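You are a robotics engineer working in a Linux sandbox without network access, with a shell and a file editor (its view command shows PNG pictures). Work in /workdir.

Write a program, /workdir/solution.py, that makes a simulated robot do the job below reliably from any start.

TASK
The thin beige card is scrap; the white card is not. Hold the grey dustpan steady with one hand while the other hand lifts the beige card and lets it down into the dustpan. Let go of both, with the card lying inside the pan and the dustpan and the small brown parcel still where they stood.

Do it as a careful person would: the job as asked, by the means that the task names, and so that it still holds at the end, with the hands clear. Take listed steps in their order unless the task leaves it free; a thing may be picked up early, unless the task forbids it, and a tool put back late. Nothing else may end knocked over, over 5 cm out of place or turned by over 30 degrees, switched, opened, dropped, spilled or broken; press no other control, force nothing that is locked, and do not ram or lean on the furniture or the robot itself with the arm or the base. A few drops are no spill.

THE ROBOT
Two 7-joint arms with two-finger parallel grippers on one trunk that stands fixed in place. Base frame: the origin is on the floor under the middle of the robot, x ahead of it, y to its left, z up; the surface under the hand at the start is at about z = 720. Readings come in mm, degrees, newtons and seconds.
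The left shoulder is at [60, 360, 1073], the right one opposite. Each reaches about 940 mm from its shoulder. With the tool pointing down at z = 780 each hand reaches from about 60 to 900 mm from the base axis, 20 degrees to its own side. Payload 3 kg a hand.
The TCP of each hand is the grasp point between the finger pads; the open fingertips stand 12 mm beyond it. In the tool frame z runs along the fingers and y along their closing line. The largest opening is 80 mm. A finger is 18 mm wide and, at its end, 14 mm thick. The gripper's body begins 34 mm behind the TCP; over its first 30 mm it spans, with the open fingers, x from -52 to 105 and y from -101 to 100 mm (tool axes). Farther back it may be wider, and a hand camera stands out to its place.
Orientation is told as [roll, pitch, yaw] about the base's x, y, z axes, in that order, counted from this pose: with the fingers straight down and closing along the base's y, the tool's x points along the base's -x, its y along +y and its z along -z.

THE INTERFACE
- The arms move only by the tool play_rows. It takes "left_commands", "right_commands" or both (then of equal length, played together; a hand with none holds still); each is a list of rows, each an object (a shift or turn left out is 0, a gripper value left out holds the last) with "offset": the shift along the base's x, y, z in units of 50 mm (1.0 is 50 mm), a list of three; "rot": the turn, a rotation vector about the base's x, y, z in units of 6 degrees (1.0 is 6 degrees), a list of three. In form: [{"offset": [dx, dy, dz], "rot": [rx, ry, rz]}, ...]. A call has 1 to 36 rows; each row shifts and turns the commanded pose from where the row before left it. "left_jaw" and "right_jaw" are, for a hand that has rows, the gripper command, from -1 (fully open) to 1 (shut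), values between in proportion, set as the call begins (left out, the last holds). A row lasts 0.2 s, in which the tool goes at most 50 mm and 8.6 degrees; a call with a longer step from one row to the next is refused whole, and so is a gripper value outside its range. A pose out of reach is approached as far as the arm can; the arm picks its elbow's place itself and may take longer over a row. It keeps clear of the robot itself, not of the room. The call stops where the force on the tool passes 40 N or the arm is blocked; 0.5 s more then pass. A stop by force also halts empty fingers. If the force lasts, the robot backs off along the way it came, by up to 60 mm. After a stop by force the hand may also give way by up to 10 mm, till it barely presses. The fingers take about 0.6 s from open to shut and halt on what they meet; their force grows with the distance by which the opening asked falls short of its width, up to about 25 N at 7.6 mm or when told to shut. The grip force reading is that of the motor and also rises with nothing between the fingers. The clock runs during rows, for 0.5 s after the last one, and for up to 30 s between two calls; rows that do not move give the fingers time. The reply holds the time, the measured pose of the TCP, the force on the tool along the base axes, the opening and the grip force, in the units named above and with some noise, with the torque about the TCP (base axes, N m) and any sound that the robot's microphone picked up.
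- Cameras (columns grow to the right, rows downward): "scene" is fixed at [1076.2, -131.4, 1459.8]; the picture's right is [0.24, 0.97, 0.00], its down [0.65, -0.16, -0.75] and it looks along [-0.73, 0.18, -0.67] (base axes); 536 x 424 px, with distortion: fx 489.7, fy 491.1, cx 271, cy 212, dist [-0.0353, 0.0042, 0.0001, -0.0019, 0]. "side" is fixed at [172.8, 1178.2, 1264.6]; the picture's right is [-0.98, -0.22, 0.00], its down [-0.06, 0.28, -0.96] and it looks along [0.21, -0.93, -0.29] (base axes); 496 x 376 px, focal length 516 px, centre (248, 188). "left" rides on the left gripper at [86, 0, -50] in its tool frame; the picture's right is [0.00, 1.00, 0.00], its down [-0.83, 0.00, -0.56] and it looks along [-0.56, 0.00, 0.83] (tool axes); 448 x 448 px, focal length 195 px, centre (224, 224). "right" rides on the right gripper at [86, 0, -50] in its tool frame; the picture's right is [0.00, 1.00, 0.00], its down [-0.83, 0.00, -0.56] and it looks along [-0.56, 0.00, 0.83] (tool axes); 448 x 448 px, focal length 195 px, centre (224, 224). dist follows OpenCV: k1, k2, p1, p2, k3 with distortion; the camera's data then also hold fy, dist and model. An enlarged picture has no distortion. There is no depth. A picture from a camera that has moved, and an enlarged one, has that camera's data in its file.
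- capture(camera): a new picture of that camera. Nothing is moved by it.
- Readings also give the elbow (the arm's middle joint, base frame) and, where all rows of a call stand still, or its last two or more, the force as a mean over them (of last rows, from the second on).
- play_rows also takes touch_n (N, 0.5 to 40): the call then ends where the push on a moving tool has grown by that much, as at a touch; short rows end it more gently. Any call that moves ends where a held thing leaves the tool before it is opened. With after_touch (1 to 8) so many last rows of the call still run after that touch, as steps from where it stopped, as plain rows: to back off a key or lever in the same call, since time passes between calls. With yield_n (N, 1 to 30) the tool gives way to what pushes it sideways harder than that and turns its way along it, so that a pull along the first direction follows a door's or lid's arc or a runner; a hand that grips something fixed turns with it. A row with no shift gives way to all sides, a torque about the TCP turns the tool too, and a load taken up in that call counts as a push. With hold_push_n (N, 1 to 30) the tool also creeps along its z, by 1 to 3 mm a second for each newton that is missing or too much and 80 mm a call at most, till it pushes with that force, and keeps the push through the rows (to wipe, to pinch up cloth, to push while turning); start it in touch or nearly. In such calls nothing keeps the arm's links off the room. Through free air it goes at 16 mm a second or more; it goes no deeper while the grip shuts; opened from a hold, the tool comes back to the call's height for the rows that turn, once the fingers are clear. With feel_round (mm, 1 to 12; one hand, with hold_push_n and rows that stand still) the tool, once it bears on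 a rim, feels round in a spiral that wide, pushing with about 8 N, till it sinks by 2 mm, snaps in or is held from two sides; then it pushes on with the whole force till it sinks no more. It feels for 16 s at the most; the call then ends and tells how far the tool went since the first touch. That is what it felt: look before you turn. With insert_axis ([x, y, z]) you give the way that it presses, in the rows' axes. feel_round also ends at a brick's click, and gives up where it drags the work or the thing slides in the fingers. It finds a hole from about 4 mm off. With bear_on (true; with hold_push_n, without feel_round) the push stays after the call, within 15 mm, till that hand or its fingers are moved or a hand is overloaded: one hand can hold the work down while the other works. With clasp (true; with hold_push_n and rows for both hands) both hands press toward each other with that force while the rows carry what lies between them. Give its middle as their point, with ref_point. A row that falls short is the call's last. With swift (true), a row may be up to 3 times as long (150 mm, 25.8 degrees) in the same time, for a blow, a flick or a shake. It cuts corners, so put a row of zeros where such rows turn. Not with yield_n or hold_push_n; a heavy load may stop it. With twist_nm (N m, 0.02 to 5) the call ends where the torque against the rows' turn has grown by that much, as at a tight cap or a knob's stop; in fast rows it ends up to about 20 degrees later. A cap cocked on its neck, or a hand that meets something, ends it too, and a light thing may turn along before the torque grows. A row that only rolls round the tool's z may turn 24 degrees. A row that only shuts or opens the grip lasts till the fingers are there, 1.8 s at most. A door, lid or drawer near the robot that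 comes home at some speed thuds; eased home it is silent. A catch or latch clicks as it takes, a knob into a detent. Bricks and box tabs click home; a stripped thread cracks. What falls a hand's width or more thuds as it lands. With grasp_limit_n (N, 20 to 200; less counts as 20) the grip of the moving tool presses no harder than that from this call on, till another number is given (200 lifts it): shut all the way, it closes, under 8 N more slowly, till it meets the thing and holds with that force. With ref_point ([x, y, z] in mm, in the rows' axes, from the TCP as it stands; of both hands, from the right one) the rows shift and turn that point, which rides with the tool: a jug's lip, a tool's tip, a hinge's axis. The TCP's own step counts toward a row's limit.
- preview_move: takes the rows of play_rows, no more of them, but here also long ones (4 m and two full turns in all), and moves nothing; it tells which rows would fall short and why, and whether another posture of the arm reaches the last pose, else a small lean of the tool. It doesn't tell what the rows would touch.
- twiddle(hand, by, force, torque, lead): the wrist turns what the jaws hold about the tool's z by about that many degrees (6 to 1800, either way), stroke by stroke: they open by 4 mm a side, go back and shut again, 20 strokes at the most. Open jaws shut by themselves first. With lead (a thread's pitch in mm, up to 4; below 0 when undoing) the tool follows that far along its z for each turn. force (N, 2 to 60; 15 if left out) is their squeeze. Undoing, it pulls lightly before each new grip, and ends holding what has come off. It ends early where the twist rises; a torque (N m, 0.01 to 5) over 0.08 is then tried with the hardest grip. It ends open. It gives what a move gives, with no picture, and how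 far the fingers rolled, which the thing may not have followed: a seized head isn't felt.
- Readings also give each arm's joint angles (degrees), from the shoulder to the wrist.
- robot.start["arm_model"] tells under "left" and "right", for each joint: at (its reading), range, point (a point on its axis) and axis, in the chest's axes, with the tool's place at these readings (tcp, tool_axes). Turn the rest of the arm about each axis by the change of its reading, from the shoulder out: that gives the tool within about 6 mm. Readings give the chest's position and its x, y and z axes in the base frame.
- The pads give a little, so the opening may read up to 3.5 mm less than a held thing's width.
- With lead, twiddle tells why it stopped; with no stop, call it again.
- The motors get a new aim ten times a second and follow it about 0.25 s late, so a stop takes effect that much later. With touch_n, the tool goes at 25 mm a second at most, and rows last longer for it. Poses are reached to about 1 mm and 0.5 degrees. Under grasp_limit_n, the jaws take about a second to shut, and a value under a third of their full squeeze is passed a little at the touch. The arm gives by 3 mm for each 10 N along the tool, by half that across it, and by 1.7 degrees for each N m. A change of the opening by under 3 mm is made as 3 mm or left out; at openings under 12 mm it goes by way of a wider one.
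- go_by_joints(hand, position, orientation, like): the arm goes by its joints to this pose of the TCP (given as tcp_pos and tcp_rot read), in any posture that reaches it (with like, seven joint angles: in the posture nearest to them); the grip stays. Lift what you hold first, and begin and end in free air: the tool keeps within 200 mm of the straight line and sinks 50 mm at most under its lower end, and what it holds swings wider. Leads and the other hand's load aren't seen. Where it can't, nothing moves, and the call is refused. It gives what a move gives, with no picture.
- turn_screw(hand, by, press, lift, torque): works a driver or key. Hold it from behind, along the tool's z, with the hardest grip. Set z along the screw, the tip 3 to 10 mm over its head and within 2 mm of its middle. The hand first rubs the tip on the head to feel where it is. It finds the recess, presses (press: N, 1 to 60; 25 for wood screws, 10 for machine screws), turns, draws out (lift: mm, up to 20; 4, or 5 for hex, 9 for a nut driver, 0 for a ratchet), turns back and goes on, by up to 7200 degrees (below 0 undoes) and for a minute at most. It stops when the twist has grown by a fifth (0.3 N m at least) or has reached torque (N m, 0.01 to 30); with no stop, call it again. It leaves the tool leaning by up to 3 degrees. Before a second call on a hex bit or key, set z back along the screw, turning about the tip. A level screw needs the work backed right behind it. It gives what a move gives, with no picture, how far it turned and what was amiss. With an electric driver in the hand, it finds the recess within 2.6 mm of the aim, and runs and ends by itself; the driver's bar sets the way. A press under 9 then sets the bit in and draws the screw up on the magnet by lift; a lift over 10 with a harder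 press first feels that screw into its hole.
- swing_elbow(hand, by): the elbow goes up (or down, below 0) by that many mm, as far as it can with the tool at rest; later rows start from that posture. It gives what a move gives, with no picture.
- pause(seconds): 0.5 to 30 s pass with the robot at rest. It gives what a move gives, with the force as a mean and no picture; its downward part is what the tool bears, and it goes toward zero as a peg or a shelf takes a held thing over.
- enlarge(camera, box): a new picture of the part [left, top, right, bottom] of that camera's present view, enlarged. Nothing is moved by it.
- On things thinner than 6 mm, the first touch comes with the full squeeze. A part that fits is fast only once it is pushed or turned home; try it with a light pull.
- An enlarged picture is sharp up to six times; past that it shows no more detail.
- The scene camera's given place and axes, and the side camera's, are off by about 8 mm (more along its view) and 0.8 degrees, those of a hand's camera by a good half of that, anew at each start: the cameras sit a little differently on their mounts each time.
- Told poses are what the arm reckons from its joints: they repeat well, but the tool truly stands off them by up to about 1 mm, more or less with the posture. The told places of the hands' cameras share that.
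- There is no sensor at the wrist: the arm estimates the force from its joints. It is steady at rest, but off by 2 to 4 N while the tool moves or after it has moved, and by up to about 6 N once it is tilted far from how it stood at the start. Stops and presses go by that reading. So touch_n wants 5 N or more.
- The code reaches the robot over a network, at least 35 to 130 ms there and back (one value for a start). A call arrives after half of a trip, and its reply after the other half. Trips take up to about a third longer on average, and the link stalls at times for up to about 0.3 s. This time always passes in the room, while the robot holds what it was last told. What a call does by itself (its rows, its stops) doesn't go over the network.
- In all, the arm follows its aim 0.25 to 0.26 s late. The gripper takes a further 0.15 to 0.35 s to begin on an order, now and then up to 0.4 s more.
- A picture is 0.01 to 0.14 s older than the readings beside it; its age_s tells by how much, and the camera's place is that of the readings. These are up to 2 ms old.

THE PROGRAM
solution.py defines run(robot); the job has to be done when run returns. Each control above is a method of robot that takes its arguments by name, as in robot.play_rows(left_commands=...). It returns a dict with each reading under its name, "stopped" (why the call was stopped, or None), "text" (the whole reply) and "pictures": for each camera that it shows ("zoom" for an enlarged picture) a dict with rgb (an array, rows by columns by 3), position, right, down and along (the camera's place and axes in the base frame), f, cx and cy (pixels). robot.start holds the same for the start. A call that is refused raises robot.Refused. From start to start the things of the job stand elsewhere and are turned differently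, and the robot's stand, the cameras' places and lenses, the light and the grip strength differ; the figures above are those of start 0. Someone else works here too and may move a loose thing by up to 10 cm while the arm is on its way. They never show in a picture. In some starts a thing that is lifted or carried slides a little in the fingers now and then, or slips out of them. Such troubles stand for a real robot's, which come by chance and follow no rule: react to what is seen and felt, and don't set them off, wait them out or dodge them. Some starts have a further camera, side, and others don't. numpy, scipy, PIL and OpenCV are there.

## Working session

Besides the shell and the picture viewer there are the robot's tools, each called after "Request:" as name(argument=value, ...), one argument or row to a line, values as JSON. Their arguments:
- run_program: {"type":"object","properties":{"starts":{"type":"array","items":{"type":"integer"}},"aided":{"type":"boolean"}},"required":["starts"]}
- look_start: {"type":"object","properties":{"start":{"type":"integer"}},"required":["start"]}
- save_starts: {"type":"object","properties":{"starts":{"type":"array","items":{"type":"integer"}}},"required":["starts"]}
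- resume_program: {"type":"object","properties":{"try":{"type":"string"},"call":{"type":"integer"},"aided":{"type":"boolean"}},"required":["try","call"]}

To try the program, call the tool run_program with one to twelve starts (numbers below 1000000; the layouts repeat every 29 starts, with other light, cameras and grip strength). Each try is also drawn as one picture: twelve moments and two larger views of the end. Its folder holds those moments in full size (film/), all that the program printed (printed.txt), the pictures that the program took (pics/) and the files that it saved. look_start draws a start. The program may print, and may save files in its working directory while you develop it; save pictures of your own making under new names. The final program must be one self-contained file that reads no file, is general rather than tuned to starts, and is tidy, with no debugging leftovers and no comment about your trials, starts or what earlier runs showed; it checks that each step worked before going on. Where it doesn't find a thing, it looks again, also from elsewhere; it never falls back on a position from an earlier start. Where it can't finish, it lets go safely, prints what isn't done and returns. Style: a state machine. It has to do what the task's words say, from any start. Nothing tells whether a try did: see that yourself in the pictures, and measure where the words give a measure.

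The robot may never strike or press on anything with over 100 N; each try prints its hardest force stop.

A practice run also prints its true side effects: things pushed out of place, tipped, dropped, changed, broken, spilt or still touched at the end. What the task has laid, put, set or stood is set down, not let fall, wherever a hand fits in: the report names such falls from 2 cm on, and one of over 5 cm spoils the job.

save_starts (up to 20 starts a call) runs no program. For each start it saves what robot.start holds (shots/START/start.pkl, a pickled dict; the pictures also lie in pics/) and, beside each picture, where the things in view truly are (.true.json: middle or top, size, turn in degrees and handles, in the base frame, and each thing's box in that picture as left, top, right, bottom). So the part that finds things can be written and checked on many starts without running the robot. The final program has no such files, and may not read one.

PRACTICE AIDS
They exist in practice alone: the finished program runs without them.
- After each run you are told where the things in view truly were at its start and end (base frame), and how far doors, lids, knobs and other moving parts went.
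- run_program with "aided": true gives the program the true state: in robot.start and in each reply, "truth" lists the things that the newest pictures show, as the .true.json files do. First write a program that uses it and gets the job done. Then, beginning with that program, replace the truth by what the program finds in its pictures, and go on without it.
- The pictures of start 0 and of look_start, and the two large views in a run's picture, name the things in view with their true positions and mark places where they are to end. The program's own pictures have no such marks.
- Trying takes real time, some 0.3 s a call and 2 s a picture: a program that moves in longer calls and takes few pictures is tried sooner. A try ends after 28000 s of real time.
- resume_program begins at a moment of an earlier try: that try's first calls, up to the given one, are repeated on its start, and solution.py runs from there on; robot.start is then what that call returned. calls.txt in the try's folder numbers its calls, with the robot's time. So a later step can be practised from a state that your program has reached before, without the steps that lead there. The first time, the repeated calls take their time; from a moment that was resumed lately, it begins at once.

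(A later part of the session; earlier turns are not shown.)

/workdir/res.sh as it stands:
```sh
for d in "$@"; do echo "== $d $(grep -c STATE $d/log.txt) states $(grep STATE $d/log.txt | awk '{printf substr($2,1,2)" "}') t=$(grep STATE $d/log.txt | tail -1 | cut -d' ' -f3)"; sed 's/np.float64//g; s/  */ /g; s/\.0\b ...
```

Request:
run_program(
  starts=[145,151,152,153,155,159,160,162,166,173],
)

```text
start 145: the program ran to its end; ended at 132 s after 69 calls; force stops 0; side effects: none; picture: runs/019_start145/film.png
truly, at the start (base frame, mm): dustpan middle [449.0, -194.0, 752.0], turned 2.0 degrees; contents card middle [400.0, 294.0, 820.0], turned -90.0 degrees; polythene sleeve middle [660.0, 200.0, 720.0], its own corners [[561.0, 265.0, 720.0], [569.0, 125.0, 720.0], [759.0, 135.0, 720.0], [751.0, 275.0, 720.0]], 100% lying open; marker cap middle [687.0, 337.0, 731.0], turned 168.0 degrees; sealer arm middle [970.0, 272.0, 875.0], turned to -24.0 degrees (shut -24.0, open 0.0); sponge middle [610.0, 40.0, 736.0]; red-ink marker pen middle [635.0, 348.0, 730.0], turned 168.0 degrees; small parcel middle [450.0, 300.0, 770.0], turned -90.0 degrees; third bench drawer middle [517.0, -99.0, 589.0], slid to 0.0 (shut 0.0, open 320.0); sealer timer dial middle [915.0, 125.0, 754.0], turned to 0.0 degrees (shut 0.0, open 120.0); cotton wick middle [885.0, -6.0, 783.0]; contents card middle [660.0, 450.0, 720.0], turned -104.0 degrees; water pot middle [885.0, 4.0, 766.0], turned -90.0 degrees; tape dispenser lever middle [930.0, -190.0, 888.0], turned to -0.0 degrees (shut 0.0, open 65.0)
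truly, at the end (base frame, mm): dustpan middle [449.0, -194.0, 752.0], turned 2.0 degrees; contents card middle [489.0, -236.0, 724.0], turned 179.0 degrees; small parcel middle [450.0, 300.0, 770.0], turned -90.0 degrees; red-ink marker pen middle [635.0, 348.0, 730.0], turned 168.0 degrees; polythene sleeve middle [660.0, 200.0, 720.0], its own corners [[561.0, 265.0, 720.0], [569.0, 125.0, 720.0], [759.0, 135.0, 720.0], [751.0, 275.0, 720.0]], 100% lying open; sponge middle [610.0, 40.0, 736.0]; marker cap middle [687.0, 337.0, 731.0], turned 168.0 degrees
truly, parts that move: sealer arm turns from -24 (shut) to 0 (open) degrees: -24 at the start, -24 to -24 on the way, -24 at the end; third bench drawer slides from 0 (shut) to 320 (open) mm: 0 at the start, 0 to 0 on the way, 0 at the end; sealer timer dial turns from 0 (shut) to 120 (open) degrees: 0 at the start, 0 to 0 on the way, 0 at the end; tape dispenser lever turns from 0 (shut) to 65 (open) degrees: -0 at the start, -0 to -0 on the way, -0 at the end; second bench drawer slides from 0 (shut) to 320 (open) mm: 0 at the start, 0 to 0 on the way, 0 at the end; cushion machine switch turns from -10 (shut) to 10 (open) degrees: -10 at the start, -10 to -10 on the way, -10 at the end
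Done.

start 151: the program ran to its end; ended at 161 s after 69 calls; force stops 0; side effects: none; picture: runs/019_start151/film.png
truly, at the start (base frame, mm): dustpan middle [501.0, -227.0, 752.0], turned -12.0 degrees; contents card middle [450.0, 244.0, 820.0], turned -90.0 degrees; polythene sleeve middle [710.0, 150.0, 720.0], its own corners [[611.0, 215.0, 720.0], [619.0, 75.0, 720.0], [809.0, 85.0, 720.0], [801.0, 225.0, 720.0]], 100% lying open; small parcel middle [500.0, 250.0, 770.0], turned -90.0 degrees; sponge middle [660.0, -10.0, 736.0]; red-ink marker pen middle [685.0, 298.0, 730.0], turned 168.0 degrees; marker cap middle [737.0, 287.0, 731.0], turned 168.0 degrees; sealer arm middle [1020.0, 222.0, 875.0], turned to -24.0 degrees (shut -24.0, open 0.0); cotton wick middle [935.0, -56.0, 783.0]
truly, at the end (base frame, mm): dustpan middle [502.0, -227.0, 752.0], turned -12.0 degrees; contents card middle [535.0, -267.0, 724.0], turned 147.0 degrees; small parcel middle [500.0, 250.0, 770.0], turned -90.0 degrees; red-ink marker pen middle [685.0, 298.0, 730.0], turned 168.0 degrees; polythene sleeve middle [710.0, 150.0, 720.0], its own corners [[611.0, 215.0, 720.0], [619.0, 75.0, 720.0], [809.0, 85.0, 720.0], [801.0, 225.0, 720.0]], 100% lying open; marker cap middle [737.0, 287.0, 731.0], turned 168.0 degrees
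truly, parts that move: sealer arm turns from -24 (shut) to 0 (open) degrees: -24 at the start, -24 to -24 on the way, -24 at the end; third bench drawer slides from 0 (shut) to 320 (open) mm: 0 at the start, 0 to 0 on the way, 0 at the end; fourth bench drawer slides from 0 (shut) to 320 (open) mm: 0 at the start, 0 to 0 on the way, 0 at the end; cushion machine switch turns from -10 (shut) to 10 (open) degrees: -10 at the start, -10 to -10 on the way, -10 at the end; tape dispenser lever turns from 0 (shut) to 65 (open) degrees: -0 at the start, -0 to -0 on the way, -0 at the end
Done.

start 152: the program ran to its end; ended at 277 s after 143 calls; force stops 0; side effects: none; picture: runs/019_start152/film.png
truly, at the start (base frame, mm): dustpan middle [441.0, -291.0, 752.0], turned -4.0 degrees; contents card middle [400.0, 194.0, 820.0], turned -90.0 degrees; small parcel middle [450.0, 200.0, 770.0], turned -90.0 degrees; sponge middle [610.0, -60.0, 736.0]; polythene sleeve middle [660.0, 100.0, 720.0], its own corners [[562.0, 165.0, 720.0], [569.0, 25.0, 720.0], [759.0, 35.0, 720.0], [751.0, 175.0, 720.0]], 100% lying open; red-ink marker pen middle [635.0, 248.0, 730.0], turned 168.0 degrees
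truly, at the end (base frame, mm): dustpan middle [441.0, -292.0, 752.0], turned -3.0 degrees; contents card middle [477.0, -333.0, 724.0], turned 157.0 degrees; small parcel middle [449.0, 199.0, 770.0], turned -90.0 degrees; red-ink marker pen middle [635.0, 248.0, 730.0], turned 168.0 degrees; marker cap middle [687.0, 237.0, 731.0], turned 168.0 degrees; contents card middle [660.0, 350.0, 720.0], turned -104.0 degrees; polythene sleeve middle [660.0, 100.0, 720.0], its own corners [[562.0, 165.0, 720.0], [569.0, 25.0, 720.0], [759.0, 35.0, 720.0], [751.0, 175.0, 720.0]], 100% lying open
truly, parts that move: third bench drawer slides from 0 (shut) to 320 (open) mm: 0 at the start, 0 to 0 on the way, 0 at the end; fourth bench drawer slides from 0 (shut) to 320 (open) mm: 0 at the start, 0 to 0 on the way, 0 at the end; ink pad lid turns from 0 (shut) to 175 (open) degrees: 170 at the start, 170 to 170 on the way, 170 at the end; cushion machine switch turns from -10 (shut) to 10 (open) degrees: -10 at the start, -10 to -10 on the way, -10 at the end; tape dispenser lever turns from 0 (shut) to 65 (open) degrees: -0 at the start, -0 to -0 on the way, -0 at the end
Done.

start 153: the program ran to its end; ended at 137 s after 71 calls; force stops 0; side effects: none; picture: runs/019_start153/film.png
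truly, at the start (base frame, mm): dustpan middle [458.0, -187.0, 752.0], turned 7.0 degrees; contents card middle [400.0, 294.0, 820.0], turned -90.0 degrees; small parcel middle [450.0, 300.0, 770.0], turned -90.0 degrees; polythene sleeve middle [660.0, 200.0, 720.0], its own corners [[562.0, 265.0, 720.0], [569.0, 125.0, 720.0], [759.0, 135.0, 720.0], [751.0, 275.0, 720.0]], 100% lying open; red-ink marker pen middle [635.0, 348.0, 730.0], turned 168.0 degrees; sponge middle [610.0, 40.0, 736.0]; marker cap middle [687.0, 337.0, 731.0], turned 168.0 degrees; tape dispenser lever middle [930.0, -191.0, 888.0], turned to -0.0 degrees (shut 0.0, open 65.0); contents card middle [660.0, 450.0, 720.0], turned -104.0 degrees; cushion machine switch middle [895.0, -370.0, 844.0], turned to -10.0 degrees (shut -10.0, open 10.0); sealer arm middle [970.0, 272.0, 875.0], turned to -24.0 degrees (shut -24.0, open 0.0); sealer timer dial middle [915.0, 125.0, 754.0], turned to 0.0 degrees (shut 0.0, open 120.0); cotton wick middle [885.0, -7.0, 783.0]; water pot middle [885.0, 4.0, 766.0], turned -90.0 degrees
truly, at the end (base frame, mm): dustpan middle [457.0, -185.0, 752.0], turned 7.0 degrees; contents card middle [501.0, -228.0, 724.0], turned -177.0 degrees; small parcel middle [450.0, 300.0, 770.0], turned -90.0 degrees; red-ink marker pen middle [635.0, 348.0, 730.0], turned 168.0 degrees; polythene sleeve middle [660.0, 200.0, 720.0], its own corners [[562.0, 265.0, 720.0], [569.0, 125.0, 720.0], [759.0, 135.0, 720.0], [751.0, 275.0, 720.0]], 100% lying open; sponge middle [610.0, 40.0, 736.0]; marker cap middle [687.0, 337.0, 731.0], turned 168.0 degrees
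truly, parts that move: tape dispenser lever turns from 0 (shut) to 65 (open) degrees: -0 at the start, -0 to -0 on the way, -0 at the end; cushion machine switch turns from -10 (shut) to 10 (open) degrees: -10 at the start, -10 to -10 on the way, -10 at the end; sealer arm turns from -24 (shut) to 0 (open) degrees: -24 at the start, -24 to -24 on the way, -24 at the end; sealer timer dial turns from 0 (shut) to 120 (open) degrees: 0 at the start, 0 to 0 on the way, 0 at the end
Done.

start 155: the program ran to its end; ended at 155 s after 69 calls; force stops 0; side effects: none; picture: runs/019_start155/film.png
truly, at the start (base frame, mm): dustpan middle [467.0, -266.0, 752.0], turned -85.0 degrees; contents card middle [400.0, 294.0, 820.0], turned -90.0 degrees; sponge middle [610.0, 40.0, 736.0]; small parcel middle [450.0, 300.0, 770.0], turned -90.0 degrees; polythene sleeve middle [660.0, 200.0, 720.0], its own corners [[562.0, 265.0, 720.0], [569.0, 125.0, 720.0], [759.0, 135.0, 720.0], [751.0, 275.0, 720.0]], 100% lying open; red-ink marker pen middle [635.0, 348.0, 730.0], turned 168.0 degrees; marker cap middle [687.0, 337.0, 731.0], turned 168.0 degrees; mug middle [790.0, -630.0, 767.0], turned -50.0 degrees; start button middle [895.0, -510.0, 843.0], slid to -0.0 (shut 0.0, open 3.0); cushion machine switch middle [895.0, -370.0, 844.0], turned to -10.0 degrees (shut -10.0, open 10.0); small spray bottle trigger middle [803.0, -745.0, 900.0], turned to -0.0 degrees (shut 0.0, open 20.0)
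truly, at the end (base frame, mm): dustpan middle [467.0, -267.0, 752.0], turned -85.0 degrees; contents card middle [519.0, -303.0, 724.0], turned -92.0 degrees; small parcel middle [450.0, 300.0, 770.0], turned -90.0 degrees; red-ink marker pen middle [635.0, 348.0, 730.0], turned 168.0 degrees; polythene sleeve middle [660.0, 200.0, 720.0], its own corners [[562.0, 265.0, 720.0], [569.0, 125.0, 720.0], [759.0, 135.0, 720.0], [751.0, 275.0, 720.0]], 100% lying open; sponge middle [610.0, 40.0, 736.0]; marker cap middle [687.0, 337.0, 731.0], turned 168.0 degrees
truly, parts that move: start button slides from 0 (shut) to 3 (open) mm: -0 at the start, -0 to -0 on the way, -0 at the end; cushion machine switch turns from -10 (shut) to 10 (open) degrees: -10 at the start, -10 to -10 on the way, -10 at the end; small spray bottle trigger turns from 0 (shut) to 20 (open) degrees: -0 at the start, -0 to -0 on the way, -0 at the end; fourth bench drawer slides from 0 (shut) to 320 (open) mm: 0 at the start, 0 to 0 on the way, 0 at the end; third bench drawer slides from 0 (shut) to 320 (open) mm: 0 at the start, 0 to 0 on the way, 0 at the end; second bench drawer slides from 0 (shut) to 320 (open) mm: 0 at the start, 0 to 0 on the way, 0 at the end; tape dispenser lever turns from 0 (shut) to 65 (open) degrees: -0 at the start, -0 to -0 on the way, -0 at the end
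Done.

start 159: the program ran to its end; ended at 242 s after 136 calls; force stops 0; side effects: none; picture: runs/019_start159/film.png
truly, at the start (base frame, mm): dustpan middle [498.0, -228.0, 752.0], turned -10.0 degrees; contents card middle [450.0, 244.0, 820.0], turned -90.0 degrees; small parcel middle [500.0, 250.0, 770.0], turned -90.0 degrees; red-ink marker pen middle [685.0, 298.0, 730.0], turned 168.0 degrees; polythene sleeve middle [710.0, 150.0, 720.0], its own corners [[612.0, 215.0, 720.0], [619.0, 75.0, 720.0], [809.0, 85.0, 720.0], [801.0, 225.0, 720.0]], 100% lying open; marker cap middle [737.0, 287.0, 731.0], turned 168.0 degrees; sponge middle [660.0, -10.0, 736.0]; contents card middle [710.0, 400.0, 720.0], turned -104.0 degrees; second bench drawer middle [567.0, 280.0, 589.0], slid to 0.0 (shut 0.0, open 320.0); ink pad middle [675.0, 540.0, 726.0], turned -90.0 degrees
truly, at the end (base frame, mm): dustpan middle [498.0, -229.0, 752.0], turned -10.0 degrees; contents card middle [532.0, -259.0, 724.0], turned 154.0 degrees; small parcel middle [499.0, 249.0, 770.0], turned -90.0 degrees; red-ink marker pen middle [685.0, 298.0, 730.0], turned 168.0 degrees; polythene sleeve middle [710.0, 150.0, 720.0], its own corners [[612.0, 215.0, 720.0], [619.0, 75.0, 720.0], [809.0, 85.0, 720.0], [801.0, 225.0, 720.0]], 100% lying open; marker cap middle [737.0, 287.0, 731.0], turned 168.0 degrees
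truly, parts that move: second bench drawer slides from 0 (shut) to 320 (open) mm: 0 at the start, 0 to 0 on the way, 0 at the end; third bench drawer slides from 0 (shut) to 320 (open) mm: 0 at the start, 0 to 0 on the way, 0 at the end; ink pad lid turns from 0 (shut) to 175 (open) degrees: 170 at the start, 170 to 170 on the way, 170 at the end; tape dispenser lever turns from 0 (shut) to 65 (open) degrees: -0 at the start, -0 to -0 on the way, -0 at the end
Done.

start 160: the program ran to its end; ended at 178 s after 69 calls; force stops 0; side effects: none; picture: runs/019_start160/film.png
truly, at the start (base frame, mm): dustpan middle [436.0, -228.0, 752.0], turned -10.0 degrees; contents card middle [400.0, 244.0, 820.0], turned -90.0 degrees; polythene sleeve middle [660.0, 150.0, 720.0], its own corners [[561.0, 215.0, 720.0], [569.0, 75.0, 720.0], [759.0, 85.0, 720.0], [751.0, 225.0, 720.0]], 100% lying open; small parcel middle [450.0, 250.0, 770.0], turned -90.0 degrees; sponge middle [610.0, -10.0, 736.0]; red-ink marker pen middle [635.0, 298.0, 730.0], turned 168.0 degrees; marker cap middle [687.0, 287.0, 731.0], turned 168.0 degrees; contents card middle [660.0, 400.0, 720.0], turned -104.0 degrees; sealer arm middle [970.0, 222.0, 875.0], turned to -24.0 degrees (shut -24.0, open 0.0); sealer timer dial middle [915.0, 75.0, 754.0], turned to 0.0 degrees (shut 0.0, open 120.0); cotton wick middle [885.0, -56.0, 783.0]; cushion machine switch middle [895.0, -420.0, 844.0], turned to -10.0 degrees (shut -10.0, open 10.0); water pot middle [885.0, -46.0, 766.0], turned -90.0 degrees
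truly, at the end (base frame, mm): dustpan middle [436.0, -225.0, 752.0], turned -9.0 degrees; contents card middle [471.0, -239.0, 724.0], turned 108.0 degrees; small parcel middle [450.0, 250.0, 770.0], turned -90.0 degrees; red-ink marker pen middle [635.0, 298.0, 730.0], turned 168.0 degrees; polythene sleeve middle [660.0, 150.0, 720.0], its own corners [[561.0, 215.0, 720.0], [569.0, 75.0, 720.0], [759.0, 85.0, 720.0], [751.0, 225.0, 720.0]], 100% lying open; marker cap middle [687.0, 287.0, 731.0], turned 168.0 degrees; contents card middle [660.0, 400.0, 720.0], turned -104.0 degrees; sponge middle [610.0, -10.0, 736.0]
truly, parts that move: sealer arm turns from -24 (shut) to 0 (open) degrees: -24 at the start, -24 to -24 on the way, -24 at the end; sealer timer dial turns from 0 (shut) to 120 (open) degrees: 0 at the start, 0 to 0 on the way, 0 at the end; cushion machine switch turns from -10 (shut) to 10 (open) degrees: -10 at the start, -10 to -10 on the way, -10 at the end; tape dispenser lever turns from 0 (shut) to 65 (open) degrees: -0 at the start, -0 to -0 on the way, -0 at the end
Done.

start 162: the program ran to its end; ended at 156 s after 81 calls; force stops 0; side effects: none; picture: runs/019_start162/film.png
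truly, at the start (base frame, mm): dustpan middle [519.0, -254.0, 752.0], turned 1.0 degrees; contents card middle [450.0, 244.0, 820.0], turned -90.0 degrees; small parcel middle [500.0, 250.0, 770.0], turned -90.0 degrees; polythene sleeve middle [710.0, 150.0, 720.0], its own corners [[612.0, 215.0, 720.0], [619.0, 75.0, 720.0], [809.0, 85.0, 720.0], [801.0, 225.0, 720.0]], 100% lying open; red-ink marker pen middle [685.0, 298.0, 730.0], turned 168.0 degrees; marker cap middle [737.0, 287.0, 731.0], turned 168.0 degrees; sponge middle [660.0, -10.0, 736.0]
truly, at the end (base frame, mm): dustpan middle [519.0, -254.0, 752.0], turned 1.0 degrees; contents card middle [563.0, -287.0, 724.0], turned 165.0 degrees; small parcel middle [500.0, 250.0, 770.0], turned -90.0 degrees; red-ink marker pen middle [685.0, 298.0, 730.0], turned 168.0 degrees; polythene sleeve middle [710.0, 150.0, 720.0], its own corners [[612.0, 215.0, 720.0], [619.0, 75.0, 720.0], [809.0, 85.0, 720.0], [801.0, 225.0, 720.0]], 100% lying open; marker cap middle [737.0, 287.0, 731.0], turned 168.0 degrees
truly, parts that move: third bench drawer slides from 0 (shut) to 320 (open) mm: 0 at the start, 0 to 0 on the way, 0 at the end; second bench drawer slides from 0 (shut) to 320 (open) mm: 0 at the start, 0 to 0 on the way, 0 at the end; cushion machine switch turns from -10 (shut) to 10 (open) degrees: -10 at the start, -10 to -10 on the way, -10 at the end; tape dispenser lever turns from 0 (shut) to 65 (open) degrees: -0 at the start, -0 to -0 on the way, -0 at the end
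Done.

start 166: the program ran to its end; ended at 152 s after 69 calls; force stops 0; side effects: none; picture: runs/019_start166/film.png
truly, at the start (base frame, mm): dustpan middle [410.0, -252.0, 752.0], turned -94.0 degrees; contents card middle [400.0, 244.0, 820.0], turned -90.0 degrees; small parcel middle [450.0, 250.0, 770.0], turned -90.0 degrees; sponge middle [610.0, -10.0, 736.0]; polythene sleeve middle [660.0, 150.0, 720.0], its own corners [[561.0, 215.0, 720.0], [569.0, 75.0, 720.0], [759.0, 85.0, 720.0], [751.0, 225.0, 720.0]], 100% lying open; red-ink marker pen middle [635.0, 298.0, 730.0], turned 168.0 degrees; marker cap middle [687.0, 287.0, 731.0], turned 168.0 degrees; contents card middle [660.0, 400.0, 720.0], turned -104.0 degrees
truly, at the end (base frame, mm): dustpan middle [411.0, -251.0, 752.0], turned -95.0 degrees; contents card middle [405.0, -289.0, 724.0], turned -37.0 degrees; small parcel middle [450.0, 250.0, 770.0], turned -90.0 degrees; red-ink marker pen middle [635.0, 298.0, 730.0], turned 168.0 degrees; polythene sleeve middle [660.0, 150.0, 720.0], its own corners [[561.0, 215.0, 720.0], [569.0, 75.0, 720.0], [759.0, 85.0, 720.0], [751.0, 225.0, 720.0]], 100% lying open; marker cap middle [687.0, 287.0, 731.0], turned 168.0 degrees; contents card middle [660.0, 400.0, 720.0], turned -104.0 degrees; sponge middle [610.0, -10.0, 736.0]
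truly, parts that move: tape dispenser lever turns from 0 (shut) to 65 (open) degrees: -0 at the start, -0 to -0 on the way, -0 at the end; cushion machine switch turns from -10 (shut) to 10 (open) degrees: -10 at the start, -10 to -10 on the way, -10 at the end
Done.

start 173: the program ran to its end; ended at 163 s after 73 calls; force stops 0; side effects: none; picture: runs/019_start173/film.png
truly, at the start (base frame, mm): dustpan middle [451.0, -257.0, 752.0], turned -2.0 degrees; contents card middle [400.0, 244.0, 820.0], turned -90.0 degrees; polythene sleeve middle [660.0, 150.0, 720.0], its own corners [[561.0, 215.0, 720.0], [569.0, 75.0, 720.0], [759.0, 85.0, 720.0], [751.0, 225.0, 720.0]], 100% lying open; sponge middle [610.0, -10.0, 736.0]; small parcel middle [450.0, 250.0, 770.0], turned -90.0 degrees; marker cap middle [687.0, 287.0, 731.0], turned 168.0 degrees; red-ink marker pen middle [635.0, 298.0, 730.0], turned 168.0 degrees; sealer arm middle [970.0, 222.0, 875.0], turned to -24.0 degrees (shut -24.0, open 0.0); cotton wick middle [885.0, -56.0, 783.0]; sealer timer dial middle [915.0, 75.0, 754.0], turned to 0.0 degrees (shut 0.0, open 120.0); water pot middle [885.0, -46.0, 766.0], turned -90.0 degrees; contents card middle [660.0, 400.0, 720.0], turned -104.0 degrees
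truly, at the end (base frame, mm): dustpan middle [451.0, -257.0, 752.0], turned -2.0 degrees; contents card middle [488.0, -243.0, 724.0], turned 102.0 degrees; small parcel middle [450.0, 250.0, 770.0], turned -90.0 degrees; red-ink marker pen middle [635.0, 298.0, 730.0], turned 168.0 degrees; polythene sleeve middle [660.0, 150.0, 720.0], its own corners [[561.0, 215.0, 720.0], [569.0, 75.0, 720.0], [759.0, 85.0, 720.0], [751.0, 225.0, 720.0]], 100% lying open; marker cap middle [687.0, 287.0, 731.0], turned 168.0 degrees; contents card middle [660.0, 400.0, 720.0], turned -104.0 degrees; sponge middle [610.0, -10.0, 736.0]
truly, parts that move: sealer arm turns from -24 (shut) to 0 (open) degrees: -24 at the start, -24 to -24 on the way, -24 at the end; sealer timer dial turns from 0 (shut) to 120 (open) degrees: 0 at the start, 0 to 0 on the way, 0 at the end; tape dispenser lever turns from 0 (shut) to 65 (open) degrees: -0 at the start, -0 to -0 on the way, -0 at the end
Done.
```

```bash
cd /workdir && W=200 SHOW='TROUBLE\|PREVIEW\|REFUSED\|RESULT\|^down' sh res.sh runs/019_*; grep -h " still" runs/019_*/log.txt | awk '{k=$2; v=($2=="beige")?$4:$3; a[k]=a[k]" "v} END{for(k in a)print k,a[k]}'; grep -h "search parcel" runs/019_*/log.txt | sed 's/.*parcel \[(np.float[0-9]*(\([0-9.]*\).*/\1/' | sort -n | head -12 | tr '\n' ' '
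```

```text
== runs/019_start145 10 states su ho se pi tu se pi ca la le  t=116.1
down [-0.5 -0 -0.2] 19.2 16.1
RESULT margin 20 [ 488.6 -235.5 724 88.9]
== runs/019_start151 10 states su ho se pi tu se pi ca la le  t=145.4
down [0.1 0.4 0.3] 38.8 30.9
RESULT margin 14.8 [ 536 -265.6 724 57.7]
== runs/019_start152 21 states su ho se pi tu se pi tu sl se pi tu sl se pi tu se pi ca la le  t=259.6
down [ 0.5 0.8 -0.2] 38.8 19.3
RESULT margin 11.2 [ 475.5 -332.9 724 67.2]
== runs/019_start153 10 states su ho se pi tu se pi ca la le  t=116.4
down [ 0.3 -0.5 0 ] 29.6 20.4
RESULT margin 18.7 [ 501.5 -227.3 724 -87.2]
 REFUSED it found no way there; nothing moved
== runs/019_start155 10 states su ho se pi tu se pi ca la le  t=139.0
down [ 0.3 -0.4 0.3] 35 27.8
RESULT margin 20.4 [ 518.1 -302.5 724 -1.1]
== runs/019_start159 21 states su ho se pi tu se pi tu sl se pi tu sl se pi tu se pi ca la le  t=227.9
down [ 0.5 -0.3 0.4] 40.3 28.8
RESULT margin 15.3 [ 532.1 -259 724 63.2]
== runs/019_start160 10 states su ho se pi tu se pi ca la le  t=160.4
down [0.7 0.2 0 ] 24.2 18.7
RESULT margin 17.8 [ 471.3 -238.7 724 18.7]
== runs/019_start162 10 states su ho se pi tu se pi ca la le  t=137.6
down [ 0 -0.4 -0.5] 25.3 19.5
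RESULT margin 15.2 [ 563.1 -286.2 724 75 ]
== runs/019_start166 10 states su ho se pi tu se pi ca la le  t=135.2
down [-0.4 -0.3 -1.5] 32.3 25
RESULT margin 17.8 [ 404.4 -288.3 724 53.4]
== runs/019_start173 10 states su ho se pi tu se pi ca la le  t=144.2
down [-0.1 -0.7 0.8] 23.9 19.4
RESULT margin 28.2 [ 487.8 -242.5 724 11.6]
dustpan  0.99 0.99 0.99 0.99 0.98 0.99 0.99 0.99 0.98 0.99
beige  0.99 0.83 1.0 0.91 0.34 0.83 0.75 0.98 0.89 0.99 0.88 0.98 0.87 0.38 0.85 0.76 0.89 0.89 1.0 0.9 1.0 0.84 1.0 0.86 1.0 0.88
parcel  0.92 0.91 0.67 0.87 0.85 0.76 0.75 0.72 0.85 0.78
0.64 0.65 0.73 0.73 0.73 0.77 0.77 0.78 0.78 0.78 0.78 0.78 
```

```bash
cd /workdir && ls && wc -l src/*.py solution.py && cat build.sh res.sh
```

```text
build.sh
diag.py
dry.sh
e1.py
e2.py
e3.py
e4.py
e5.py
e6.py
fake.py
geo.py
kin.py
lg.sh
lib0.py
mont.py
mounts.pkl
off.py
pics
plan3.py
plan4.py
plan_test.py
plan_test2.py
res.sh
runs
sheet.py
shots
shots.py
solution.py
src
src_v1
src_v2
st1.py
start0
summ.py
v1.py
v2.py
v3.py
v4.py
v5.py
v6.py
v7.py
v8.py
v9.py
vis.py
viz
    89 src/a_head.py
   164 src/b_kin.py
   245 src/c_hands.py
   248 src/d_see.py
    51 src/d_truth.py
   164 src/e_work.py
   309 src/f_job.py
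     3 src/x_dev.py
    39 src/x_prev.py
  1222 solution.py
  2534 total
cat src/a_head.py src/b_kin.py src/c_hands.py src/x_dev.py src/d_see.py src/e_work.py src/f_job.py > solution.py
for d in "$@"; do echo "== $d $(grep -c STATE $d/log.txt) states $(grep STATE $d/log.txt | awk '{printf substr($2,1,2)" "}') t=$(grep STATE $d/log.txt | tail -1 | cut -d' ' -f3)"; sed 's/np.float64//g; s/  */ /g; s/\.0\b//g; s/\. / /g; s/\.\]/]/g' $d/log.txt | grep "${SHOW:-TROUBLE\|PREVIEW\|REFUSED\|RESULT\|^hold\|gap [0-5]\?[0-9]$}" | cut -c1-${W:-130}; done
```

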